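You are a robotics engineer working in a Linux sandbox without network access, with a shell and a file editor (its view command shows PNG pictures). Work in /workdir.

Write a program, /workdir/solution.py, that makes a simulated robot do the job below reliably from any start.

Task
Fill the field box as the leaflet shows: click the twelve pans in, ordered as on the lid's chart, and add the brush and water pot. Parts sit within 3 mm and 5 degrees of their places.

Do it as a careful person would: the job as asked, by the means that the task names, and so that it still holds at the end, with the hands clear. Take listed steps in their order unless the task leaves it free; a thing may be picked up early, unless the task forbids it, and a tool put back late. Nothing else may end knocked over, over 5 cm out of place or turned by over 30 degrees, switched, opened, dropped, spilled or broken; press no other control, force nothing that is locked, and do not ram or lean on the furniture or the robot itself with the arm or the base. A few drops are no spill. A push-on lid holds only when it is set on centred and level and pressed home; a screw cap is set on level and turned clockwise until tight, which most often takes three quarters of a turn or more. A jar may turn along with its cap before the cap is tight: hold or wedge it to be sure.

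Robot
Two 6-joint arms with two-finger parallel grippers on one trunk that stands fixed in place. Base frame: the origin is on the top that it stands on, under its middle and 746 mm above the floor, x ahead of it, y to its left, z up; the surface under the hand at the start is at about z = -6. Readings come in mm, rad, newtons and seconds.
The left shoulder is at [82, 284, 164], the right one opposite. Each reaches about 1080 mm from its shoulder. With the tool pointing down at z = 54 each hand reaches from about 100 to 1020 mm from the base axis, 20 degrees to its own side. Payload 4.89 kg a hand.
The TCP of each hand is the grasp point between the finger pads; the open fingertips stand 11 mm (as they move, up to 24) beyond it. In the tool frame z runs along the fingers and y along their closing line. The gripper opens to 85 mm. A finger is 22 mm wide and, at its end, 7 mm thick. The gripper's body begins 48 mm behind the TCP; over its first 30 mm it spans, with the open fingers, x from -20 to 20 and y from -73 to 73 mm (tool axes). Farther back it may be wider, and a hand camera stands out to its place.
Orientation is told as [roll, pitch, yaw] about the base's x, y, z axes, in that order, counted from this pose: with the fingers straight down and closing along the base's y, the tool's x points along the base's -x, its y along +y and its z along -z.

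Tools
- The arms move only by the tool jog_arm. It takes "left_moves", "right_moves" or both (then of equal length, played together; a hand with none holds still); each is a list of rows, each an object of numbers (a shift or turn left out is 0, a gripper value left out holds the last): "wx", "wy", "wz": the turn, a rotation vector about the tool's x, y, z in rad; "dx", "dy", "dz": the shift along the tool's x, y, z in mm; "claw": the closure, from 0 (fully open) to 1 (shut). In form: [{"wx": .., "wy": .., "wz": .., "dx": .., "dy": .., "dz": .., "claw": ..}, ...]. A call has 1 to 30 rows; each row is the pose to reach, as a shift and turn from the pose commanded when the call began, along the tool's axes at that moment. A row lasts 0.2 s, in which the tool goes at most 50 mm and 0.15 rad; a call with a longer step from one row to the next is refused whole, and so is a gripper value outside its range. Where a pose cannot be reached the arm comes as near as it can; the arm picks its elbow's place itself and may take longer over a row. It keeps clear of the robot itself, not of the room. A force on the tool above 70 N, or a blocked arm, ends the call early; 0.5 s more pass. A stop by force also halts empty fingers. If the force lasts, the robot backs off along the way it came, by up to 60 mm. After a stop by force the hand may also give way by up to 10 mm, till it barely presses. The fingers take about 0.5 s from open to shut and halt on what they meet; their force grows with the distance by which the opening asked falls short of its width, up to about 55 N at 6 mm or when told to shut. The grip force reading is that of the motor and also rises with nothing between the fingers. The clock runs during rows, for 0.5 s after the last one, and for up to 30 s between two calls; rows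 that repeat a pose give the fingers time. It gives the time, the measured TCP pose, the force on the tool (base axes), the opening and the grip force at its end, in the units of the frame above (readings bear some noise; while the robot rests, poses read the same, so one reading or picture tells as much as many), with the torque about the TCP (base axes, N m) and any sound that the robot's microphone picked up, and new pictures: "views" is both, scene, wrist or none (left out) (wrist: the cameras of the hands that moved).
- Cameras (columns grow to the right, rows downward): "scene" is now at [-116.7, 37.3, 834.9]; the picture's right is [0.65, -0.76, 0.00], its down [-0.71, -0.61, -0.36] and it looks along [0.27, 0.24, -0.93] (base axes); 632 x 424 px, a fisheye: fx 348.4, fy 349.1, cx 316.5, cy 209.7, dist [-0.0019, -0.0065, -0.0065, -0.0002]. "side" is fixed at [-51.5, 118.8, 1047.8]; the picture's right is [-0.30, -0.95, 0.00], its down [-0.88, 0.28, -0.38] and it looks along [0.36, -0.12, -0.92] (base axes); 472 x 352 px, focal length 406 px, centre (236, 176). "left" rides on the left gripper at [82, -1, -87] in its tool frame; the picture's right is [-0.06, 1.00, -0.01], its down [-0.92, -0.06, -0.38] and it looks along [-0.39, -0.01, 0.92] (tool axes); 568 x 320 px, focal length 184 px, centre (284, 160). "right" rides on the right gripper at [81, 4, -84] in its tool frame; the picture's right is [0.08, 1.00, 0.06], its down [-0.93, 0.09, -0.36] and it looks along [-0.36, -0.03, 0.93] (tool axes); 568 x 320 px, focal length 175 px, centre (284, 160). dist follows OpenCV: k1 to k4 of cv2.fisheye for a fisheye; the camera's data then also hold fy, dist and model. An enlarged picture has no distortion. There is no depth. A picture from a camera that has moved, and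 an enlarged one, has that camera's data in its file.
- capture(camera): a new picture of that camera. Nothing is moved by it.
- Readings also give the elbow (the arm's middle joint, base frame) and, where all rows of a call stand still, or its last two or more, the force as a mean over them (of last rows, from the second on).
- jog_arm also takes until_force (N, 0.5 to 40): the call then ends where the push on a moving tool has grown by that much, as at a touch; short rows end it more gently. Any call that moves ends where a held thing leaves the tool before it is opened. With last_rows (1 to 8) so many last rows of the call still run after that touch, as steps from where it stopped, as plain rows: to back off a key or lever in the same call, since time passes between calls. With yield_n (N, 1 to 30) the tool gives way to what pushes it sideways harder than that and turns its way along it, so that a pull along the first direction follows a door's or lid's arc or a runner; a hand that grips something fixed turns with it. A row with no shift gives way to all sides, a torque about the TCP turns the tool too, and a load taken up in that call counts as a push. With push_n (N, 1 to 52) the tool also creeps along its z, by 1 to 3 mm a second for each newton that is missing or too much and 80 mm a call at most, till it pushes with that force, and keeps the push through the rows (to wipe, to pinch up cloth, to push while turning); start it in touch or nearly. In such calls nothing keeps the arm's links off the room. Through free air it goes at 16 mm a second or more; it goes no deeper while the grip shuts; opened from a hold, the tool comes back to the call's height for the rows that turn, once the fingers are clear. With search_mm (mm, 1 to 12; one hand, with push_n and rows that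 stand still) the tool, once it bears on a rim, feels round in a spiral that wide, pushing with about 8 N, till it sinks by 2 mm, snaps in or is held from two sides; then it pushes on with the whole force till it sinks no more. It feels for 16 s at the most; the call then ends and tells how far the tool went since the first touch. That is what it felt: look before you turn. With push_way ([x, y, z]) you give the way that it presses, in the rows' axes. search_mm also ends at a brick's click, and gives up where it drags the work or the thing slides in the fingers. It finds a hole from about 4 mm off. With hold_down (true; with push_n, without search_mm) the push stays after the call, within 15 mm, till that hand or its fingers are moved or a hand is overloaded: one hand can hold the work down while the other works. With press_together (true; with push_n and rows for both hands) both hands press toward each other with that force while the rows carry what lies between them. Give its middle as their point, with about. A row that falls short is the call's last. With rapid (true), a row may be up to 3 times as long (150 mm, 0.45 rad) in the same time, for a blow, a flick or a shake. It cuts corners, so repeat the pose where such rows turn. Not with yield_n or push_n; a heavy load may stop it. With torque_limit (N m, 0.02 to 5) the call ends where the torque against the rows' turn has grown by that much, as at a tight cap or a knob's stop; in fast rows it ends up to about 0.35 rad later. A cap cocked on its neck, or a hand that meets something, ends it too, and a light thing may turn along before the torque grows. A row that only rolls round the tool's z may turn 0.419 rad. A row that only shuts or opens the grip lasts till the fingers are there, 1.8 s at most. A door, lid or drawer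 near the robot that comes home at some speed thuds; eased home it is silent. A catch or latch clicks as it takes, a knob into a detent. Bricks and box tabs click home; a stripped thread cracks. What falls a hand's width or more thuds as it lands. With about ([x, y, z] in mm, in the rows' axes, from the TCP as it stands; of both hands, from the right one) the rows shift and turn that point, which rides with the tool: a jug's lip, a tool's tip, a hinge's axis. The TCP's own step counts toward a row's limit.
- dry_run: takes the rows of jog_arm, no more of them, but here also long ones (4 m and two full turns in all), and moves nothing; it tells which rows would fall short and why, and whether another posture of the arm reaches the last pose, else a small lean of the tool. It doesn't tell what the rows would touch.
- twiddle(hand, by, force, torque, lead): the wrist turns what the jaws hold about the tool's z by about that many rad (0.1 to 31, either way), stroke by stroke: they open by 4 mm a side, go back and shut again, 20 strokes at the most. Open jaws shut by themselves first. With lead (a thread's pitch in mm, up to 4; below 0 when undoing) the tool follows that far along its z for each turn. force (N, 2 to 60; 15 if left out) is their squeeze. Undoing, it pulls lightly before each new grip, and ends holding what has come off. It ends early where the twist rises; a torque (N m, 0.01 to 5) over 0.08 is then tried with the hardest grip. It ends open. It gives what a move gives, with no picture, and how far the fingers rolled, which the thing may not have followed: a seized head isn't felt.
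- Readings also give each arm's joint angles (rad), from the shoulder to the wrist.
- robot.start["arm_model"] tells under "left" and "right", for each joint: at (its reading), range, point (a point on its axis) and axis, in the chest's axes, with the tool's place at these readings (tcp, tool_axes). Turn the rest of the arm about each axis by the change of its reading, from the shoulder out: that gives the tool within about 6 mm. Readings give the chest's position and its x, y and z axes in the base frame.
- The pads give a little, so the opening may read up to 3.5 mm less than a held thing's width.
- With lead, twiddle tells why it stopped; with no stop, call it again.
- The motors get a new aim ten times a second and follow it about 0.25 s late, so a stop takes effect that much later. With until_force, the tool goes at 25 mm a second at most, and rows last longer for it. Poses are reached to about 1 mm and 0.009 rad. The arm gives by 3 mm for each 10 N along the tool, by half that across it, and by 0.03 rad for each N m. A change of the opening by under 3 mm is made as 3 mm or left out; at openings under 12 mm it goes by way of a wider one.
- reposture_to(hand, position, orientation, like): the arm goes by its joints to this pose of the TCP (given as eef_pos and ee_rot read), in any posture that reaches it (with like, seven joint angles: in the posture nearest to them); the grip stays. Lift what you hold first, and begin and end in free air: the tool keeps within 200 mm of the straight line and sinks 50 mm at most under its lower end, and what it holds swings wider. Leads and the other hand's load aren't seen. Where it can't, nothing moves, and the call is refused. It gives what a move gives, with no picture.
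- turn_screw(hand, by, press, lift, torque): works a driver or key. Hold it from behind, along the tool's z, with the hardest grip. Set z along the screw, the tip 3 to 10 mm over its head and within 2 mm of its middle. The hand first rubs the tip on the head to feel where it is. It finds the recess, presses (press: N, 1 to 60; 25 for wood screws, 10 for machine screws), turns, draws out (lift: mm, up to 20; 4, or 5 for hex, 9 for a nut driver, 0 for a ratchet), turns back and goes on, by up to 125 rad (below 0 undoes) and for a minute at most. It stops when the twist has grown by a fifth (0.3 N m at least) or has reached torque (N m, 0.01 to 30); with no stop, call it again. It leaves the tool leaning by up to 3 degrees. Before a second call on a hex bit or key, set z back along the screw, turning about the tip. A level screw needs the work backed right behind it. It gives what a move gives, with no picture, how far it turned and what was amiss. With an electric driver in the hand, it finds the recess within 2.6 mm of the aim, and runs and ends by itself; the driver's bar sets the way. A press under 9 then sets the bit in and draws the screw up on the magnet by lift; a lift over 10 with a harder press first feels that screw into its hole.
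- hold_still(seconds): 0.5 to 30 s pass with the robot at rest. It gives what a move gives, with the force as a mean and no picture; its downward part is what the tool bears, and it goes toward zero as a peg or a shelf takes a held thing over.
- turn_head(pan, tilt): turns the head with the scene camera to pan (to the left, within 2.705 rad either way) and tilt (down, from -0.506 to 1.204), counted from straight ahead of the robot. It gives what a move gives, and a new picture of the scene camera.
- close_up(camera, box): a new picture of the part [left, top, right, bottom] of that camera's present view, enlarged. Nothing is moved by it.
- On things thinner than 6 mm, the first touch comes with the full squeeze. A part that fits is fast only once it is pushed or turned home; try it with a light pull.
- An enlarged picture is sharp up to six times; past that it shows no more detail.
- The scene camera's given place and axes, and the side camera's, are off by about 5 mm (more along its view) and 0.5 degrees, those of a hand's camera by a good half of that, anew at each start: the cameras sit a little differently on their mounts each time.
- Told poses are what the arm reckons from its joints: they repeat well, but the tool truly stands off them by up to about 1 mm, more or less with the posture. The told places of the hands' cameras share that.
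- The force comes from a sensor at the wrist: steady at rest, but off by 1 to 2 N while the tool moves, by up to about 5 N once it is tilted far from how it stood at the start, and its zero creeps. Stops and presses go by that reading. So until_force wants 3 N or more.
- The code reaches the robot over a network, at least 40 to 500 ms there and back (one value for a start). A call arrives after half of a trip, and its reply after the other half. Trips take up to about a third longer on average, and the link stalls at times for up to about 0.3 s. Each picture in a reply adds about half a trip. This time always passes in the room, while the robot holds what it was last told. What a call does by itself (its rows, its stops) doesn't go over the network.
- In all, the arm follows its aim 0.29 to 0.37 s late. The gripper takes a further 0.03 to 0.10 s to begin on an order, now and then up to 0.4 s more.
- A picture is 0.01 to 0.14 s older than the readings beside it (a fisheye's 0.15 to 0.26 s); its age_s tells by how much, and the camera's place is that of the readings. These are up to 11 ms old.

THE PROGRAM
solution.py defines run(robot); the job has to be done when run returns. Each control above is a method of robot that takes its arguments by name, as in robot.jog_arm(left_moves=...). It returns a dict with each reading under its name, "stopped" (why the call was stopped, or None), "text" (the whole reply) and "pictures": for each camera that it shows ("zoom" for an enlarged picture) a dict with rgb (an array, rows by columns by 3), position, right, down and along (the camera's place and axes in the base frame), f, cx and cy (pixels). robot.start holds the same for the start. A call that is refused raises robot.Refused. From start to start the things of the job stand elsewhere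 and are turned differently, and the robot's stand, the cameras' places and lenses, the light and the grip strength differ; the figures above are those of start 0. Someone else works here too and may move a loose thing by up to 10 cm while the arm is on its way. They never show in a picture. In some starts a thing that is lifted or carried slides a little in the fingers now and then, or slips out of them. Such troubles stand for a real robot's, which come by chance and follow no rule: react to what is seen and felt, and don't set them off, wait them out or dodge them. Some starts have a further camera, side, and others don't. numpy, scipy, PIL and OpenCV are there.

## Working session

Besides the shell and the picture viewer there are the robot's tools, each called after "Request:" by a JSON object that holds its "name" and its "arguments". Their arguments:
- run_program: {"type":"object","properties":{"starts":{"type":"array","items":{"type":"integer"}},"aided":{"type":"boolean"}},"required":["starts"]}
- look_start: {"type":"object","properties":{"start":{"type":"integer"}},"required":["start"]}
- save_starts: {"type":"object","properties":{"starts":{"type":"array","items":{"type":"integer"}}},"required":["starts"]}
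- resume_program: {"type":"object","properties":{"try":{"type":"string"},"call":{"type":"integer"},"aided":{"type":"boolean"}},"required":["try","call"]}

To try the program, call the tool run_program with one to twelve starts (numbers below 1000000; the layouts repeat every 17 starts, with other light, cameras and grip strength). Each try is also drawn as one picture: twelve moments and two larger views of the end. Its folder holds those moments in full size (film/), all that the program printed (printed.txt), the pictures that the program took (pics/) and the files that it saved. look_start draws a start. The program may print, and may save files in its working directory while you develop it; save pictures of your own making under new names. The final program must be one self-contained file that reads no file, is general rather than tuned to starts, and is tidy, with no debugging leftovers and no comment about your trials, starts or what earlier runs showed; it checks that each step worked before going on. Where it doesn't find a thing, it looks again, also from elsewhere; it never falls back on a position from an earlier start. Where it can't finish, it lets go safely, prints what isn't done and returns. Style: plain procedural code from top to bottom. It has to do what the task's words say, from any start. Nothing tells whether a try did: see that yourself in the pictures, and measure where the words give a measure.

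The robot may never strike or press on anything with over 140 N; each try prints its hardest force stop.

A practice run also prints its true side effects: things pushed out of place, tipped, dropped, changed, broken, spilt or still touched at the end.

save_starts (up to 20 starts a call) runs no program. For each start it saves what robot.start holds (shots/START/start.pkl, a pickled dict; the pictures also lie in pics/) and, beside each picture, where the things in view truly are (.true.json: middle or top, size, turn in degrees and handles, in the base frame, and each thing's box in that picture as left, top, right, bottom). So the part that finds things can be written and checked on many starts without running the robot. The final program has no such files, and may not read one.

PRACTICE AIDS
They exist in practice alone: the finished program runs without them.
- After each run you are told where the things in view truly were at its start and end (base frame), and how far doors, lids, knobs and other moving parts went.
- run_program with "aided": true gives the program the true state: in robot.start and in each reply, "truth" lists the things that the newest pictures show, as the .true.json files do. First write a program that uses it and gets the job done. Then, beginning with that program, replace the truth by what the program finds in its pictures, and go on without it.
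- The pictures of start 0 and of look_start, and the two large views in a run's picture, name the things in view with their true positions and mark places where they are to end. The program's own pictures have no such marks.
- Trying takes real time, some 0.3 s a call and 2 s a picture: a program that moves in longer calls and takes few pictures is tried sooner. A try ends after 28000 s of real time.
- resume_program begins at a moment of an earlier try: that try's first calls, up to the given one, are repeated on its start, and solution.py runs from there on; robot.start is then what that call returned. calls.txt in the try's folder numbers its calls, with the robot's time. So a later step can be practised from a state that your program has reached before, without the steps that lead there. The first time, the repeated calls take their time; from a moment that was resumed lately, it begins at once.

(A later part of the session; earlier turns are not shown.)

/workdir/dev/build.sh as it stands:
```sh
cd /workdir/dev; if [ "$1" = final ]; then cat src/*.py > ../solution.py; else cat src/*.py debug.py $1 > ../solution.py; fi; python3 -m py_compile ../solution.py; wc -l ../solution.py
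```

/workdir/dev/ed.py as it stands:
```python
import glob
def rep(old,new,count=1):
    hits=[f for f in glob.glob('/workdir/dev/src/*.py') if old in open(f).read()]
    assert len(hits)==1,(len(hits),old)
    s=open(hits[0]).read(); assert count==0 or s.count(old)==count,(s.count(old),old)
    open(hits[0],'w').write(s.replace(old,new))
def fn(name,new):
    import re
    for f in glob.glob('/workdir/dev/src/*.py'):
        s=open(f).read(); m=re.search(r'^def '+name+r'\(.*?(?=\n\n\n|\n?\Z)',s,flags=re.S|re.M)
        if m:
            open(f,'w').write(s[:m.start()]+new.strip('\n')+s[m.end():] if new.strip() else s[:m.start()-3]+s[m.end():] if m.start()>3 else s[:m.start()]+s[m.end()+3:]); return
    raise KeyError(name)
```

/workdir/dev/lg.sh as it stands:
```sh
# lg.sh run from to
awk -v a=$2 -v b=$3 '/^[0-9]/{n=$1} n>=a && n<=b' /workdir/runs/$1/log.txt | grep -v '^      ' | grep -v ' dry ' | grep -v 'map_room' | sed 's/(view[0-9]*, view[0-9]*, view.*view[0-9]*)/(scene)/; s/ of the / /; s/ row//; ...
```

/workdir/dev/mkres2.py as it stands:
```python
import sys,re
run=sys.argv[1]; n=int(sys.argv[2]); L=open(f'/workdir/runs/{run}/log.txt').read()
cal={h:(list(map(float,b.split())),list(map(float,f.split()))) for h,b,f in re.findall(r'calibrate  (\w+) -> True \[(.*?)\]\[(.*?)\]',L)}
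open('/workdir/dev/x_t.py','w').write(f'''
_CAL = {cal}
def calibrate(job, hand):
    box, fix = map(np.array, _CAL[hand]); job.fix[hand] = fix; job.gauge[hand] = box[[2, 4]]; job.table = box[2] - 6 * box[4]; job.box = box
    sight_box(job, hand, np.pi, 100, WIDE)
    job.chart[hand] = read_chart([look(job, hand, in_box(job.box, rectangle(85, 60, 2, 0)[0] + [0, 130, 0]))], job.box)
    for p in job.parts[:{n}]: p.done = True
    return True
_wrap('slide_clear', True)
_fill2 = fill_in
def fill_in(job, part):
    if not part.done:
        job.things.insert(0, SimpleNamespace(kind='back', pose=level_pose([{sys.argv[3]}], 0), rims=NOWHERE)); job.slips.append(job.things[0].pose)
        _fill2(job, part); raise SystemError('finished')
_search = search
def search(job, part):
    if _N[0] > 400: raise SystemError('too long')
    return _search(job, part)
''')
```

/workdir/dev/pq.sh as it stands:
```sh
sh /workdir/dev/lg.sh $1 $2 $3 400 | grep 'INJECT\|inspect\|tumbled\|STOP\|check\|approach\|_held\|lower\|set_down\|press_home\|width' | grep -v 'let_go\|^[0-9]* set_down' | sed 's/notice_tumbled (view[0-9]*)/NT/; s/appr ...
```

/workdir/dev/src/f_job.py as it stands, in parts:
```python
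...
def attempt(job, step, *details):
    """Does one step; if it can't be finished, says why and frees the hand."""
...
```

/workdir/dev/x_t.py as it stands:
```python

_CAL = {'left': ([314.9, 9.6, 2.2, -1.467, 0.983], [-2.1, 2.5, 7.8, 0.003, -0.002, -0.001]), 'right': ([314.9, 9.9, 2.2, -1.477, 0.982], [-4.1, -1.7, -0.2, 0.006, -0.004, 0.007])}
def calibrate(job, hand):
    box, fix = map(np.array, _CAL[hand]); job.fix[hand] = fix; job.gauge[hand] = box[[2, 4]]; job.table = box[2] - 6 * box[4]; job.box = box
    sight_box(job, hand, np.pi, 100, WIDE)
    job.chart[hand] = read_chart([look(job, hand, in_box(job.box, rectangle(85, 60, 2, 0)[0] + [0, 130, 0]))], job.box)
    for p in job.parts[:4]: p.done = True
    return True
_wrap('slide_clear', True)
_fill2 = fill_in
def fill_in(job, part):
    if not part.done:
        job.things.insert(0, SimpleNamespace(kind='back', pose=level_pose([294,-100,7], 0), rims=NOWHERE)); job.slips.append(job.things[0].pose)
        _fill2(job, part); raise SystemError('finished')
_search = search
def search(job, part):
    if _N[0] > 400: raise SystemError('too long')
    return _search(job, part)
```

Request:
{"name": "resume_program", "arguments": {"try": "048_start205", "call": 1447, "aided": true}}

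```text
start 205: the program crashed; ended at 2932 s after 289 calls; force stops 0; side effects: none; picture: runs/053_start205/film.png
truly, at the start (base frame, mm): field box middle [317.0, -16.0, 7.0], turned -84.0 degrees; travel brush middle [368.0, 254.0, 13.0], turned 29.0 degrees; steel water pot middle [328.0, -352.0, 20.0], turned 167.0 degrees; primrose paint pan middle [167.0, -103.0, 2.0], turned 154.0 degrees; marigold paint pan middle [289.0, -254.0, 8.0], turned 100.0 degrees; vermilion paint pan middle [301.0, -303.0, 8.0], turned -54.0 degrees; magenta paint pan middle [364.0, -310.0, 8.0], turned 151.0 degrees; violet paint pan middle [230.0, 364.0, 2.0], turned -106.0 degrees; cobalt paint pan middle [353.0, 184.0, 8.0], turned 171.0 degrees; turquoise paint pan middle [104.0, -62.0, 2.0], turned -45.0 degrees; leaf green paint pan middle [297.0, 248.0, 8.0], turned 94.0 degrees; buff paint pan middle [468.0, -214.0, 2.0], turned 146.0 degrees; sepia paint pan middle [350.0, -246.0, 8.0], turned 21.0 degrees; slate paint pan middle [207.0, 188.0, 8.0], turned 5.0 degrees; lamp black paint pan middle [459.0, 168.0, 2.0], turned 22.0 degrees; field box leaflet middle [615.0, 15.0, 129.0], turned -88.0 degrees
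truly, at the end (base frame, mm): field box middle [320.0, -13.0, 7.0], turned -83.0 degrees; travel brush middle [368.0, 254.0, 13.0], turned 29.0 degrees; steel water pot middle [328.0, -352.0, 20.0], turned 167.0 degrees; primrose paint pan middle [340.0, 73.0, 8.0], turned -83.0 degrees; marigold paint pan middle [343.0, 50.0, 8.0], turned -84.0 degrees; vermilion paint pan middle [346.0, 27.0, 8.0], turned 97.0 degrees; magenta paint pan middle [420.0, -131.0, 2.0], turned 90.0 degrees; violet paint pan middle [351.0, -19.0, 8.0], turned 97.0 degrees; cobalt paint pan middle [353.0, 184.0, 8.0], turned 171.0 degrees; turquoise paint pan middle [104.0, -62.0, 2.0], turned -45.0 degrees; leaf green paint pan middle [297.0, 248.0, 8.0], turned 94.0 degrees; buff paint pan middle [468.0, -214.0, 2.0], turned 146.0 degrees; sepia paint pan middle [350.0, -246.0, 8.0], turned 21.0 degrees; slate paint pan middle [207.0, 188.0, 8.0], turned 5.0 degrees; lamp black paint pan middle [459.0, 168.0, 2.0], turned 22.0 degrees; field box lid middle [443.0, 27.0, 0.0], turned to 180.0 degrees (shut 0.0, open 180.0)
truly, parts that move: field box lid turns from 0 (shut) to 180 (open) degrees: 180 at the start, 180 to 180 on the way, 180 at the end
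Traceback (most recent call last):
  File "solution.py", line 1549, in run
    try: _run(robot)
         ~~~~^^^^^^^
  File "solution.py", line 1465, in run
    attempt(job, fill_in, part)
    ~~~~~~~^^^^^^^^^^^^^^^^^^^^
  File "solution.py", line 1451, in attempt
    step(job, *details)
    ~~~~^^^^^^^^^^^^^^^
  File "solution.py", line 1601, in fill_in
    _fill2(job, part); raise SystemError('finished')
                       ^^^^^^^^^^^^^^^^^^^^^^^^^^^^^
SystemError: finished
```

```bash
cd /workdir; sh dev/pq.sh 053_start205 0 300 | cut -c1-220; grep -n -A6 '> slide_clear' runs/053_start205/log.txt | cut -c1-200
```

```text
61 inspect back[294.5 -99.9 7.4 0 0 -0.369] E[0.5 0.1 0.3] -179 tilt 180  a right w19 1.20 l0.35 s-11 sp 4 rise 0 False lower> 6.68
86 inspect back[294.7 -100.0 7.6 0 0 -0.388] E[0.7 0.0 0.5] 180 tilt 180  a right w19 -1.96 l-0.35 s11 sp 4 rise 0 False lower> 5.97 lower> 10.61
116 inspect back[280.5 -111.7 7.3 0 0 -0.369] E[0.5 0.3 0.2] -179 tilt 180  a right w19 1.20 l-0.35 s-11 sp 10 rise 0 False lower> 0.95 width 18.8 18.66 17.7
122 > set_down pan 5 back lower> 6.94
148 inspect back[240.6 -140.1 7.1 0 0 -1.581] E[0.6 -0.1 -0.1] 179 tilt 180  a right w29 -1.58 l-0.35 s-5 sp 10 rise 0 True lower> -0.44 width 29.7 29.46 18.1
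155 > set_down pan 5 back lower> 6.34
190 inspect flank[217.7 -39.6 15.1 0 0 0.014] E[0.7 -0.6 -0.3] 1 tilt 90  a right w29 0.01 l0.35 s10 sp 10 rise 0 False lower> 0.22 width 29.7 29.46 17.8
196 > set_down pan 5 back lower> 6.11
220 inspect flank[220.6 -100.3 15.4 0 0 0.004] E[0.6 -0.3 0.1] 1 tilt 90  a right w29 0.00 l-0.35 s-5 sp 10 rise 0 True lower> -0.31 width 29.7 29.46 17.9
226 > set_down pan 5 back lower> 6.28
248 inspect pan[180.8 -111.0 7.5 0 0 1.545]#4:0.06/0.37 E[-0.2 0.0 0.4] -0 tilt 0  a right w29 1.55 l0 s0 sp 10 rise 0 True lower> -0.01 width 29.7 29.46 17.4
258 measure_held -> True [3.2 0.1 -18.3 0 0.002 -0.010]  lower> 6.36 lower> 2.89
283 press True 
287 check None [True_] 

37:92 > slide_clear  right back[294.7 -100.0 7.6 0.000 0.000 -0.388] ERR violet [0.7 0.0 0.5] 180 tilt 180
38-97    jog right [295.0, -100.0, 30.7] [1.4, -0.8, 0.5] 0.0  touch
39-97 lower  right [294.7 -100.0 20.1 0.000 0.000 -1.959] 1 -> 10.61  
40-98    jog right [280.8, -113.1, 30.9] [2.7, -0.6, 4.9] 0.0  
41-99 slide_clear  right back[294.7 -100.0 7.6 0.000 0.000 -0.388] ERR violet [14.7 12.0 0.5] 180 tilt 180 -> None  
42-99 pick_up  pan 5 of the back row back[294.5 -99.9 7.4 0.000 0.000 -0.369] ERR violet [14.5 12.1 0.3] -179 tilt 180 -> False  (7.1s)
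43-99 MISSED
```

```bash
cd /workdir/dev; cat > /tmp/e.py <<'EOF'
import sys; sys.path.insert(0,'/workdir/dev')
from ed import *
rep('''                attempt(job, fill_in, part)
            attempt(job, check''','''                if not attempt(job, fill_in, part):
                    attempt(job, fill_in, part)
            attempt(job, check''')
EOF
python3 /tmp/e.py; python3 mkres2.py 048_start205 2 339,115,15; sh build.sh x_t.py
```

```text
1606 ../solution.py
```

Request:
{"name": "resume_program", "arguments": {"try": "048_start205", "call": 411, "aided": true}}

```text
start 205: the program crashed; ended at 937 s after 181 calls; force stops 0; side effects: none; picture: runs/054_start205/film.png
truly, at the start (base frame, mm): field box middle [317.0, -16.0, 7.0], turned -84.0 degrees; travel brush middle [368.0, 254.0, 13.0], turned 29.0 degrees; steel water pot middle [328.0, -352.0, 20.0], turned 167.0 degrees; primrose paint pan middle [167.0, -103.0, 2.0], turned 154.0 degrees; marigold paint pan middle [289.0, -254.0, 8.0], turned 100.0 degrees; vermilion paint pan middle [301.0, -303.0, 8.0], turned -54.0 degrees; magenta paint pan middle [364.0, -310.0, 8.0], turned 151.0 degrees; violet paint pan middle [230.0, 364.0, 2.0], turned -106.0 degrees; cobalt paint pan middle [353.0, 184.0, 8.0], turned 171.0 degrees; turquoise paint pan middle [104.0, -62.0, 2.0], turned -45.0 degrees; leaf green paint pan middle [297.0, 248.0, 8.0], turned 94.0 degrees; buff paint pan middle [468.0, -214.0, 2.0], turned 146.0 degrees; sepia paint pan middle [350.0, -246.0, 8.0], turned 21.0 degrees; slate paint pan middle [207.0, 188.0, 8.0], turned 5.0 degrees; lamp black paint pan middle [459.0, 168.0, 2.0], turned 22.0 degrees; field box leaflet middle [615.0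, 15.0, 129.0], turned -88.0 degrees
truly, at the end (base frame, mm): field box middle [321.0, -16.0, 7.0], turned -83.0 degrees; travel brush middle [368.0, 254.0, 13.0], turned 29.0 degrees; steel water pot middle [328.0, -352.0, 20.0], turned 167.0 degrees; primrose paint pan middle [341.0, 70.0, 8.0], turned -83.0 degrees; marigold paint pan middle [343.0, 47.0, 8.0], turned -83.0 degrees; vermilion paint pan middle [301.0, -303.0, 8.0], turned -54.0 degrees; magenta paint pan middle [349.0, 1.0, 8.0], turned -83.0 degrees; violet paint pan middle [230.0, 364.0, 2.0], turned -106.0 degrees; cobalt paint pan middle [353.0, 184.0, 8.0], turned 171.0 degrees; turquoise paint pan middle [104.0, -62.0, 2.0], turned -45.0 degrees; leaf green paint pan middle [297.0, 248.0, 8.0], turned 94.0 degrees; buff paint pan middle [468.0, -214.0, 2.0], turned 146.0 degrees; sepia paint pan middle [350.0, -246.0, 8.0], turned 21.0 degrees; slate paint pan middle [207.0, 188.0, 8.0], turned 5.0 degrees; lamp black paint pan middle [459.0, 168.0, 2.0], turned 22.0 degrees; field box lid middle [443.0, 24.0, 0.0], turned to 180.0 degrees (shut 0.0, open 180.0)
truly, parts that move: field box lid turns from 0 (shut) to 180 (open) degrees: 180 at the start, 180 to 180 on the way, 180 at the end
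Traceback (most recent call last):
  File "solution.py", line 1550, in run
    try: _run(robot)
         ~~~~^^^^^^^
  File "solution.py", line 1465, in run
    if not attempt(job, fill_in, part):
           ~~~~~~~^^^^^^^^^^^^^^^^^^^^
  File "solution.py", line 1451, in attempt
    step(job, *details)
    ~~~~^^^^^^^^^^^^^^^
  File "solution.py", line 1602, in fill_in
    _fill2(job, part); raise SystemError('finished')
                       ^^^^^^^^^^^^^^^^^^^^^^^^^^^^^
SystemError: finished
```

```bash
cd /workdir; sh dev/pq.sh 054_start205 0 300 | cut -c1-220; grep -n -A4 '> slide_clear' runs/054_start205/log.txt | cut -c1-200; cd dev; sh build.sh final; python3 lint.py
```

```text
49 inspect pan[339.9 112.0 15.3 -0.572 -0.443 2.529]#2:0.04/0.36 E[0.9 0.3 0.4] -2 tilt 43  a left w19 0.69 l0 s5 sp 4 rise 0 False lower> 7.65
75 inspect pan[339.9 111.7 15.3 -0.611 -0.515 2.585]#2:0.05/0.34 E[0.7 0.3 0.6] 1 tilt 43  a left w29 -0.56 l0 s0 sp 4 rise 0 True lower> 8.70 lower> 9.53
108 inspect flank[344.7 115.7 15.6 0.023 0.259 1.730] E[-0.1 2.3 -0.5] 0 tilt 56  a left w29 1.72 l-0.35 s-5 sp 10 rise 0 True lower> -0.17 width 29.7 29.46 17.5
114 > set_down pan 4 back lower> 11.45
139 inspect pan[272.3 179.0 12.6 0 0 0.027]#2:0.03/0.34 E[0.3 -0.0 -0.5] 1 tilt 0  a left w29 0.03 l0 s0 sp 10 rise 0 True lower> 0.24 width 29.7 29.46 18.0
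149 measure_held -> True [3.1 -0.1 -18.3 -0 -0.004 -0.006]  lower> 5.35 lower> 2.68
175 press True 
179 check None [True_] 

41:82 > slide_clear  left pan[339.9 111.7 15.3 -0.611 -0.515 2.585]#2:0.05/0.34 ERR magent [-0.3 -0.7 0.6] 2 tilt 45
42-88    jog left [339.7, 111.3, 49.2] [-0.7, -0.7, 0.2] 0.0  touch
43-88 lower  left [339.9 111.7 39.7 0.000 0.000 -2.128] 1 -> 9.53  
44-90 slide_clear  left pan[339.9 111.7 15.3 -0.611 -0.515 2.585]#2:0.05/0.34 ERR magent [-5.3 4.3 4.6] 49 tilt 56 -> None  
45-90 pick_up  pan 4 of the back row pan[339.9 112.0 15.3 -0.572 -0.443 2.529]#2:0.04/0.36 ERR magent [-5.1 4.3 4.4] 46 tilt 56 -> False  (6.2s)
1473 ../solution.py
long lines: []
```

Request:
{"name": "run_program", "arguments": {"starts": [510,511,512,513,514,515,516,517,518]}}

```text
start 510: the program ran to its end; ended at 1799 s after 1216 calls; force stops 0; side effects: none; picture: runs/055_start510/film.png
truly, at the start (base frame, mm): field box middle [291.0, 66.0, 4.0], turned -100.0 degrees; travel brush middle [305.0, 467.0, 0.0], turned 172.0 degrees; steel water pot middle [436.0, -62.0, 10.0], turned -48.0 degrees; primrose paint pan middle [188.0, -319.0, -1.0], turned -76.0 degrees; marigold paint pan middle [391.0, -202.0, 6.0], turned 177.0 degrees; vermilion paint pan middle [417.0, 361.0, 5.0], turned 164.0 degrees; magenta paint pan middle [323.0, 309.0, 5.0], turned 50.0 degrees; violet paint pan middle [129.0, 206.0, -1.0], turned -83.0 degrees; cobalt paint pan middle [311.0, -204.0, 6.0], turned 119.0 degrees; turquoise paint pan middle [387.0, -127.0, 6.0], turned 169.0 degrees; leaf green paint pan middle [413.0, 266.0, 5.0], turned -41.0 degrees; buff paint pan middle [134.0, 117.0, -1.0], turned -39.0 degrees; sepia paint pan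 middle [418.0, 480.0, -1.0], turned 144.0 degrees; slate paint pan middle [311.0, -149.0, 6.0], turned -16.0 degrees; lamp black paint pan middle [166.0, 252.0, -1.0], turned 76.0 degrees; pan tray middle [355.0, 311.0, 3.0], turned -96.0 degrees
truly, at the end (base frame, mm): field box middle [292.0, 61.0, 4.0], turned -99.0 degrees; travel brush middle [295.0, 84.0, 11.0], turned -99.0 degrees; steel water pot middle [279.0, -22.0, 15.0], turned 33.0 degrees; primrose paint pan middle [331.0, 135.0, 5.0], turned -99.0 degrees; marigold paint pan middle [328.0, 113.0, 5.0], turned -98.0 degrees; vermilion paint pan middle [325.0, 91.0, 5.0], turned 82.0 degrees; magenta paint pan middle [321.0, 69.0, 5.0], turned -99.0 degrees; violet paint pan middle [318.0, 47.0, 5.0], turned 81.0 degrees; cobalt paint pan middle [315.0, 26.0, 5.0], turned -99.0 degrees; turquoise paint pan middle [275.0, 143.0, 5.0], turned -98.0 degrees; leaf green paint pan middle [272.0, 121.0, 5.0], turned -99.0 degrees; buff paint pan middle [269.0, 99.0, 5.0], turned -99.0 degrees; sepia paint pan middle [266.0, 78.0, 5.0], turned 81.0 degrees; slate paint pan middle [262.0, 56.0, 5.0], turned 82.0 degrees; lamp black paint pan middle [259.0, 34.0, 5.0], turned 81.0 degrees; field box leaflet middle [621.0, 74.0, 127.0], turned -102.0 degrees
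truly, parts that move: field box lid turns from 0 (shut) to 180 (open) degrees: 180 at the start, 180 to 180 on the way, 180 at the end
The field box is filled.

start 511: the program ran to its end; ended at 1170 s after 914 calls; force stops 0; side effects: none; picture: runs/055_start511/film.png
truly, at the start (base frame, mm): field box middle [317.0, -16.0, 7.0], turned -84.0 degrees; travel brush middle [375.0, 243.0, 13.0], turned 30.0 degrees; steel water pot middle [328.0, -352.0, 20.0], turned 167.0 degrees; primrose paint pan middle [167.0, -103.0, 2.0], turned 154.0 degrees; marigold paint pan middle [289.0, -254.0, 8.0], turned 100.0 degrees; vermilion paint pan middle [301.0, -303.0, 8.0], turned -54.0 degrees; magenta paint pan middle [364.0, -310.0, 8.0], turned 151.0 degrees; violet paint pan middle [230.0, 364.0, 2.0], turned -106.0 degrees; cobalt paint pan middle [353.0, 184.0, 8.0], turned 171.0 degrees; turquoise paint pan middle [104.0, -62.0, 2.0], turned -45.0 degrees; leaf green paint pan middle [297.0, 248.0, 8.0], turned 94.0 degrees; buff paint pan middle [468.0, -214.0, 2.0], turned 146.0 degrees; sepia paint pan middle [350.0, -246.0, 8.0], turned 21.0 degrees; slate paint pan middle [207.0, 188.0, 8.0], turned 5.0 degrees; lamp black paint pan middle [459.0, 168.0, 2.0], turned 22.0 degrees; field box leaflet middle [615.0, 15.0, 129.0], turned -88.0 degrees
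truly, at the end (base frame, mm): field box middle [272.0, -52.0, 7.0], turned -75.0 degrees; travel brush middle [266.0, -26.0, 14.0], turned -75.0 degrees; steel water pot middle [295.0, -136.0, 18.0], turned -88.0 degrees; primrose paint pan middle [280.0, 36.0, 8.0], turned -75.0 degrees; marigold paint pan middle [286.0, 14.0, 8.0], turned -75.0 degrees; vermilion paint pan middle [292.0, -8.0, 8.0], turned 105.0 degrees; magenta paint pan middle [297.0, -31.0, 8.0], turned -75.0 degrees; violet paint pan middle [303.0, -53.0, 8.0], turned -75.0 degrees; cobalt paint pan middle [309.0, -76.0, 8.0], turned 105.0 degrees; turquoise paint pan middle [223.0, 21.0, 8.0], turned 105.0 degrees; leaf green paint pan middle [228.0, -1.0, 8.0], turned 105.0 degrees; buff paint pan middle [234.0, -24.0, 8.0], turned -75.0 degrees; sepia paint pan middle [240.0, -46.0, 8.0], turned 105.0 degrees; slate paint pan middle [246.0, -68.0, 8.0], turned -75.0 degrees; lamp black paint pan middle [252.0, -91.0, 8.0], turned -75.0 degrees
truly, parts that move: field box lid turns from 0 (shut) to 180 (open) degrees: 180 at the start, 180 to 180 on the way, 180 at the end
The field box is filled.

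start 512: the program ran to its end; ended at 1501 s after 1184 calls; force stops 0; side effects: none; picture: runs/055_start512/film.png
truly, at the start (base frame, mm): field box middle [299.0, -109.0, 5.0], turned -90.0 degrees; travel brush middle [327.0, 260.0, 13.0], turned 149.0 degrees; steel water pot middle [71.0, -109.0, 12.0], turned -59.0 degrees; primrose paint pan middle [471.0, -218.0, 1.0], turned -1.0 degrees; marigold paint pan middle [372.0, 165.0, 6.0], turned 79.0 degrees; vermilion paint pan middle [355.0, -292.0, 7.0], turned 12.0 degrees; magenta paint pan middle [303.0, -267.0, 7.0], turned 42.0 degrees; violet paint pan middle [124.0, -48.0, 1.0], turned -88.0 degrees; cobalt paint pan middle [226.0, -433.0, 7.0], turned -8.0 degrees; turquoise paint pan middle [331.0, 308.0, 1.0], turned -63.0 degrees; leaf green paint pan middle [388.0, 102.0, 6.0], turned -37.0 degrees; buff paint pan middle [327.0, -355.0, 7.0], turned 3.0 degrees; sepia paint pan middle [470.0, 51.0, 1.0], turned 74.0 degrees; slate paint pan middle [367.0, -334.0, 7.0], turned 38.0 degrees; lamp black paint pan middle [160.0, 80.0, 1.0], turned -119.0 degrees; water pot tray middle [300.0, -348.0, 3.0], turned -88.0 degrees
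truly, at the end (base frame, mm): field box middle [301.0, -109.0, 5.0], turned -90.0 degrees; travel brush middle [301.0, -84.0, 13.0], turned -89.0 degrees; steel water pot middle [302.0, -193.0, 17.0], turned 32.0 degrees; primrose paint pan middle [328.0, -28.0, 7.0], turned 91.0 degrees; marigold paint pan middle [329.0, -51.0, 7.0], turned -89.0 degrees; vermilion paint pan middle [329.0, -73.0, 7.0], turned 90.0 degrees; magenta paint pan middle [329.0, -96.0, 7.0], turned -90.0 degrees; violet paint pan middle [329.0, -118.0, 7.0], turned 91.0 degrees; cobalt paint pan middle [329.0, -140.0, 7.0], turned 90.0 degrees; turquoise paint pan middle [271.0, -29.0, 7.0], turned -90.0 degrees; leaf green paint pan middle [272.0, -51.0, 7.0], turned 91.0 degrees; buff paint pan middle [272.0, -74.0, 7.0], turned 91.0 degrees; sepia paint pan middle [272.0, -96.0, 7.0], turned -90.0 degrees; slate paint pan middle [272.0, -118.0, 7.0], turned 90.0 degrees; lamp black paint pan middle [272.0, -141.0, 7.0], turned 91.0 degrees; field box leaflet middle [623.0, -77.0, 128.0], turned -85.0 degrees
truly, parts that move: field box lid turns from 0 (shut) to 180 (open) degrees: 180 at the start, 180 to 180 on the way, 180 at the end
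The field box is filled.

start 513: the program ran to its end; ended at 1047 s after 909 calls; force stops 0; side effects: none; picture: runs/055_start513/film.png
truly, at the start (base frame, mm): field box middle [220.0, 65.0, 6.0], turned -97.0 degrees; travel brush middle [156.0, 273.0, 16.0], turned -23.0 degrees; steel water pot middle [147.0, -198.0, 20.0], turned -97.0 degrees; primrose paint pan middle [375.0, -79.0, 1.0], turned 7.0 degrees; marigold paint pan middle [235.0, -171.0, 7.0], turned 21.0 degrees; vermilion paint pan middle [299.0, -98.0, 7.0], turned 98.0 degrees; magenta paint pan middle [278.0, 278.0, 8.0], turned 56.0 degrees; violet paint pan middle [334.0, 246.0, 8.0], turned -104.0 degrees; cobalt paint pan middle [220.0, -101.0, 7.0], turned 4.0 degrees; turquoise paint pan middle [45.0, 98.0, 1.0], turned 91.0 degrees; leaf green paint pan middle [296.0, -180.0, 7.0], turned 164.0 degrees; buff paint pan middle [375.0, -137.0, 1.0], turned -43.0 degrees; sepia paint pan middle [431.0, 234.0, 1.0], turned -39.0 degrees; slate paint pan middle [339.0, 286.0, 8.0], turned -65.0 degrees; lamp black paint pan middle [260.0, 470.0, 1.0], turned -124.0 degrees; field box leaflet middle [552.0, 34.0, 128.0], turned -101.0 degrees
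truly, at the end (base frame, mm): field box middle [222.0, 65.0, 6.0], turned -96.0 degrees; travel brush middle [225.0, 91.0, 14.0], turned -96.0 degrees; steel water pot middle [213.0, -27.0, 19.0], turned -13.0 degrees; primrose paint pan middle [262.0, 149.0, 8.0], turned 84.0 degrees; marigold paint pan middle [259.0, 125.0, 8.0], turned 84.0 degrees; vermilion paint pan middle [257.0, 100.0, 8.0], turned -96.0 degrees; magenta paint pan middle [254.0, 76.0, 8.0], turned -96.0 degrees; violet paint pan middle [252.0, 51.0, 8.0], turned 84.0 degrees; cobalt paint pan middle [250.0, 27.0, 8.0], turned 84.0 degrees; turquoise paint pan middle [199.0, 155.0, 8.0], turned 84.0 degrees; leaf green paint pan middle [197.0, 131.0, 8.0], turned -96.0 degrees; buff paint pan middle [194.0, 106.0, 8.0], turned 85.0 degrees; sepia paint pan middle [192.0, 82.0, 8.0], turned -96.0 degrees; slate paint pan middle [189.0, 58.0, 8.0], turned -96.0 degrees; lamp black paint pan middle [187.0, 33.0, 8.0], turned 84.0 degrees
truly, parts that move: field box lid turns from 0 (shut) to 180 (open) degrees: 180 at the start, 180 to 180 on the way, 180 at the end
The field box is filled.

start 514: the program ran to its end; ended at 967 s after 815 calls; force stops 0; side effects: none; picture: runs/055_start514/film.png
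truly, at the start (base frame, mm): field box middle [289.0, -83.0, 10.0], turned -77.0 degrees; travel brush middle [217.0, 316.0, 18.0], turned -148.0 degrees; steel water pot middle [162.0, -149.0, 17.0], turned 163.0 degrees; primrose paint pan middle [462.0, -155.0, 5.0], turned 80.0 degrees; marigold paint pan middle [376.0, -363.0, 10.0], turned 21.0 degrees; vermilion paint pan middle [388.0, -320.0, 10.0], turned -97.0 degrees; magenta paint pan middle [318.0, -289.0, 10.0], turned -23.0 degrees; violet paint pan middle [112.0, 11.0, 5.0], turned 165.0 degrees; cobalt paint pan middle [386.0, -249.0, 10.0], turned 93.0 degrees; turquoise paint pan middle [280.0, -263.0, 10.0], turned 10.0 degrees; leaf green paint pan middle [319.0, 142.0, 11.0], turned 10.0 degrees; buff paint pan middle [223.0, 248.0, 11.0], turned -53.0 degrees; sepia paint pan middle [94.0, 84.0, 5.0], turned -38.0 degrees; slate paint pan middle [184.0, 134.0, 11.0], turned -80.0 degrees; lamp black paint pan middle [279.0, 172.0, 11.0], turned 91.0 degrees; field box leaflet middle [600.0, -58.0, 132.0], turned -84.0 degrees
truly, at the end (base frame, mm): field box middle [286.0, -82.0, 10.0], turned -77.0 degrees; travel brush middle [280.0, -56.0, 18.0], turned -77.0 degrees; steel water pot middle [306.0, -171.0, 22.0], turned -95.0 degrees; primrose paint pan middle [297.0, 10.0, 11.0], turned 103.0 degrees; marigold paint pan middle [302.0, -13.0, 11.0], turned 103.0 degrees; vermilion paint pan middle [308.0, -37.0, 11.0], turned -77.0 degrees; magenta paint pan middle [313.0, -61.0, 11.0], turned 103.0 degrees; violet paint pan middle [319.0, -85.0, 11.0], turned -77.0 degrees; cobalt paint pan middle [324.0, -108.0, 11.0], turned 103.0 degrees; turquoise paint pan middle [236.0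, -4.0, 11.0], turned 104.0 degrees; leaf green paint pan middle [241.0, -27.0, 11.0], turned -77.0 degrees; buff paint pan middle [247.0, -51.0, 11.0], turned 103.0 degrees; sepia paint pan middle [252.0, -75.0, 11.0], turned 103.0 degrees; slate paint pan middle [258.0, -99.0, 11.0], turned 104.0 degrees; lamp black paint pan middle [263.0, -122.0, 11.0], turned 103.0 degrees; field box leaflet middle [602.0, -57.0, 132.0], turned -84.0 degrees
truly, parts that move: field box lid turns from 0 (shut) to 180 (open) degrees: 180 at the start, 180 to 180 on the way, 180 at the end
The field box is filled.

start 515: the program ran to its end; ended at 1148 s after 1142 calls; force stops 0; side effects: none; picture: runs/055_start515/film.png
truly, at the start (base frame, mm): field box middle [247.0, 109.0, 2.0], turned -86.0 degrees; travel brush middle [155.0, 326.0, 10.0], turned -3.0 degrees; steel water pot middle [322.0, -317.0, 10.0], turned -136.0 degrees; primrose paint pan middle [358.0, -139.0, 4.0], turned 58.0 degrees; marigold paint pan middle [301.0, -81.0, 4.0], turned -98.0 degrees; vermilion paint pan middle [289.0, -168.0, 4.0], turned 92.0 degrees; magenta paint pan middle [274.0, 382.0, 4.0], turned 141.0 degrees; cobalt paint pan middle [330.0, 321.0, 4.0], turned -73.0 degrees; turquoise paint pan middle [76.0, 95.0, -3.0], turned -55.0 degrees; leaf green paint pan middle [237.0, -81.0, 4.0], turned 57.0 degrees; buff paint pan middle [446.0, -90.0, -3.0], turned 9.0 degrees; sepia paint pan middle [113.0, 149.0, -3.0], turned -24.0 degrees; slate paint pan middle [354.0, -51.0, 4.0], turned -63.0 degrees; lamp black paint pan middle [97.0, 240.0, -3.0], turned 117.0 degrees; field box leaflet middle [575.0, 125.0, 125.0], turned -81.0 degrees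; field box lid middle [377.0, 145.0, -4.0], turned to 180.0 degrees (shut 0.0, open 180.0)
truly, at the end (base frame, mm): field box middle [247.0, 110.0, 2.0], turned -86.0 degrees; travel brush middle [245.0, 137.0, 10.0], turned -86.0 degrees; steel water pot middle [253.0, 19.0, 15.0], turned -42.0 degrees; primrose paint pan middle [271.0, 199.0, 4.0], turned 94.0 degrees; marigold paint pan middle [273.0, 175.0, 4.0], turned -86.0 degrees; vermilion paint pan middle [275.0, 150.0, 4.0], turned -86.0 degrees; magenta paint pan middle [277.0, 126.0, 4.0], turned -86.0 degrees; violet paint pan middle [279.0, 102.0, 4.0], turned -85.0 degrees; cobalt paint pan middle [280.0, 78.0, 4.0], turned -86.0 degrees; turquoise paint pan middle [209.0, 194.0, 4.0], turned -86.0 degrees; leaf green paint pan middle [211.0, 170.0, 4.0], turned 94.0 degrees; buff paint pan middle [213.0, 146.0, 4.0], turned 94.0 degrees; sepia paint pan middle [215.0, 122.0, 4.0], turned -86.0 degrees; slate paint pan middle [217.0, 97.0, 4.0], turned 94.0 degrees; lamp black paint pan middle [218.0, 73.0, 4.0], turned 94.0 degrees; field box leaflet middle [578.0, 125.0, 125.0], turned -81.0 degrees
truly, parts that move: field box lid turns from 0 (shut) to 180 (open) degrees: 180 at the start, 180 to 180 on the way, 180 at the end
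The field box is filled.

start 516: the program ran to its end; ended at 1061 s after 723 calls; force stops 0; side effects: none; picture: runs/055_start516/film.png
truly, at the start (base frame, mm): field box middle [307.0, 14.0, 3.0], turned -92.0 degrees; travel brush middle [263.0, 369.0, 12.0], turned 68.0 degrees; steel water pot middle [530.0, -242.0, 10.0], turned -130.0 degrees; primrose paint pan middle [413.0, -82.0, -2.0], turned 88.0 degrees; marigold paint pan middle [371.0, -161.0, 5.0], turned -136.0 degrees; vermilion paint pan middle [350.0, 216.0, 4.0], turned 33.0 degrees; magenta paint pan middle [329.0, -183.0, 5.0], turned -6.0 degrees; violet paint pan middle [461.0, 163.0, -2.0], turned -135.0 degrees; cobalt paint pan middle [384.0, -229.0, 5.0], turned 77.0 degrees; turquoise paint pan middle [448.0, 252.0, -2.0], turned 145.0 degrees; leaf green paint pan middle [288.0, 185.0, 4.0], turned 172.0 degrees; buff paint pan middle [328.0, -408.0, -2.0], turned -10.0 degrees; sepia paint pan middle [116.0, 12.0, -2.0], turned 106.0 degrees; slate paint pan middle [290.0, 235.0, 4.0], turned -171.0 degrees; lamp black paint pan middle [293.0, -261.0, 5.0], turned 166.0 degrees; water pot tray middle [328.0, -237.0, 0.0], turned -85.0 degrees
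truly, at the end (base frame, mm): field box middle [306.0, 14.0, 3.0], turned -91.0 degrees; travel brush middle [307.0, 41.0, 11.0], turned -91.0 degrees; steel water pot middle [304.0, -73.0, 15.0], turned -41.0 degrees; primrose paint pan middle [338.0, 97.0, 4.0], turned 88.0 degrees; marigold paint pan middle [338.0, 74.0, 4.0], turned -92.0 degrees; vermilion paint pan middle [337.0, 51.0, 4.0], turned -92.0 degrees; magenta paint pan middle [336.0, 27.0, 4.0], turned 89.0 degrees; violet paint pan middle [336.0, 4.0, 4.0], turned 88.0 degrees; cobalt paint pan middle [335.0, -19.0, 4.0], turned 89.0 degrees; turquoise paint pan middle [279.0, 99.0, 4.0], turned 89.0 degrees; leaf green paint pan middle [278.0, 75.0, 4.0], turned 88.0 degrees; buff paint pan middle [278.0, 52.0, 4.0], turned 89.0 degrees; sepia paint pan middle [277.0, 29.0, 4.0], turned 89.0 degrees; slate paint pan middle [276.0, 6.0, 4.0], turned 89.0 degrees; lamp black paint pan middle [276.0, -18.0, 4.0], turned -91.0 degrees
truly, parts that move: field box lid turns from 0 (shut) to 180 (open) degrees: 180 at the start, 180 to 180 on the way, 180 at the end
The field box is filled.

start 517: the program ran to its end; ended at 921 s after 717 calls; force stops 0; side effects: none; picture: runs/055_start517/film.png
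truly, at the start (base frame, mm): field box middle [302.0, -45.0, 8.0], turned -74.0 degrees; travel brush middle [277.0, 311.0, 16.0], turned 172.0 degrees; steel water pot middle [551.0, -313.0, 14.0], turned -158.0 degrees; primrose paint pan middle [88.0, -125.0, 3.0], turned 99.0 degrees; marigold paint pan middle [335.0, -221.0, 9.0], turned 62.0 degrees; vermilion paint pan middle [259.0, 222.0, 9.0], turned 9.0 degrees; magenta paint pan middle [350.0, 224.0, 9.0], turned -66.0 degrees; violet paint pan middle [172.0, 41.0, 3.0], turned 168.0 degrees; cobalt paint pan middle [394.0, -216.0, 9.0], turned 9.0 degrees; turquoise paint pan middle [460.0, 196.0, 3.0], turned 175.0 degrees; leaf green paint pan middle [323.0, -328.0, 9.0], turned 69.0 degrees; buff paint pan middle [490.0, -171.0, 3.0], turned 175.0 degrees; sepia paint pan middle [353.0, 144.0, 9.0], turned -98.0 degrees; slate paint pan middle [411.0, -298.0, 9.0], turned 6.0 degrees; lamp black paint pan middle [466.0, 138.0, 3.0], turned -167.0 degrees; field box leaflet middle [621.0, -14.0, 131.0], turned -85.0 degrees
truly, at the end (base frame, mm): field box middle [301.0, -51.0, 8.0], turned -71.0 degrees; travel brush middle [293.0, -27.0, 15.0], turned -71.0 degrees; steel water pot middle [329.0, -132.0, 19.0], turned -49.0 degrees; primrose paint pan middle [301.0, 36.0, 9.0], turned -70.0 degrees; marigold paint pan middle [309.0, 14.0, 9.0], turned 109.0 degrees; vermilion paint pan middle [316.0, -7.0, 9.0], turned -71.0 degrees; magenta paint pan middle [324.0, -29.0, 9.0], turned -71.0 degrees; violet paint pan middle [331.0, -50.0, 9.0], turned 109.0 degrees; cobalt paint pan middle [339.0, -72.0, 9.0], turned 109.0 degrees; turquoise paint pan middle [246.0, 16.0, 9.0], turned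 109.0 degrees; leaf green paint pan middle [254.0, -5.0, 9.0], turned 109.0 degrees; buff paint pan middle [261.0, -27.0, 9.0], turned -71.0 degrees; sepia paint pan middle [269.0, -48.0, 9.0], turned 109.0 degrees; slate paint pan middle [276.0, -69.0, 9.0], turned 110.0 degrees; lamp black paint pan middle [284.0, -91.0, 9.0], turned 109.0 degrees
truly, parts that move: field box lid turns from 0 (shut) to 180 (open) degrees: 180 at the start, 180 to 180 on the way, 180 at the end
The field box is filled.

start 518: the program ran to its end; ended at 1054 s after 914 calls; force stops 0; side effects: none; picture: runs/055_start518/film.png
truly, at the start (base frame, mm): field box middle [333.0, 42.0, 4.0], turned -95.0 degrees; travel brush middle [197.0, 255.0, 7.0], turned 13.0 degrees; steel water pot middle [349.0, -285.0, 17.0], turned -123.0 degrees; primrose paint pan middle [468.0, -181.0, -1.0], turned -70.0 degrees; marigold paint pan middle [391.0, -175.0, 5.0], turned -56.0 degrees; vermilion paint pan middle [288.0, 322.0, 5.0], turned -31.0 degrees; magenta paint pan middle [369.0, -233.0, 5.0], turned 54.0 degrees; violet paint pan middle [275.0, 475.0, -1.0], turned 157.0 degrees; cobalt paint pan middle [407.0, 235.0, 5.0], turned -95.0 degrees; turquoise paint pan middle [318.0, -220.0, 5.0], turned 83.0 degrees; leaf green paint pan middle [361.0, 245.0, 5.0], turned -111.0 degrees; buff paint pan middle [142.0, -8.0, -1.0], turned -4.0 degrees; sepia paint pan middle [328.0, -159.0, 5.0], turned -120.0 degrees; slate paint pan middle [342.0, 339.0, 5.0], turned -82.0 degrees; lamp black paint pan middle [453.0, 470.0, -1.0], turned -4.0 degrees; field box leaflet middle [657.0, 6.0, 126.0], turned -93.0 degrees
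truly, at the end (base frame, mm): field box middle [250.0, 48.0, 4.0], turned -97.0 degrees; travel brush middle [253.0, 75.0, 12.0], turned -97.0 degrees; steel water pot middle [238.0, -43.0, 16.0], turned -41.0 degrees; primrose paint pan middle [291.0, 130.0, 5.0], turned 83.0 degrees; marigold paint pan middle [288.0, 106.0, 5.0], turned 83.0 degrees; vermilion paint pan middle [285.0, 82.0, 5.0], turned -97.0 degrees; magenta paint pan middle [282.0, 58.0, 5.0], turned 83.0 degrees; violet paint pan middle [279.0, 34.0, 5.0], turned 83.0 degrees; cobalt paint pan middle [276.0, 10.0, 5.0], turned 83.0 degrees; turquoise paint pan middle [230.0, 137.0, 5.0], turned 83.0 degrees; leaf green paint pan middle [227.0, 114.0, 5.0], turned 83.0 degrees; buff paint pan middle [224.0, 90.0, 5.0], turned 83.0 degrees; sepia paint pan middle [221.0, 66.0, 5.0], turned -97.0 degrees; slate paint pan middle [218.0, 42.0, 5.0], turned -98.0 degrees; lamp black paint pan middle [215.0, 18.0, 5.0], turned -97.0 degrees
truly, parts that move: field box lid turns from 0 (shut) to 180 (open) degrees: 180 at the start, 180 to 180 on the way, 180 at the end
The field box is filled.
```

```bash
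cd /workdir; ls runs/055_start510; cat runs/055_start51*/printed.txt; grep -l "truly" -r runs/055_start510 2>/dev/null | head
```

```text
calls.txt
film
film.png
pics
printed.txt
solution.py
The field box is filled.
The field box is filled.
The field box is filled.
The field box is filled.
The field box is filled.
The field box is filled.
The field box is filled.
The field box is filled.
The field box is filled.
```

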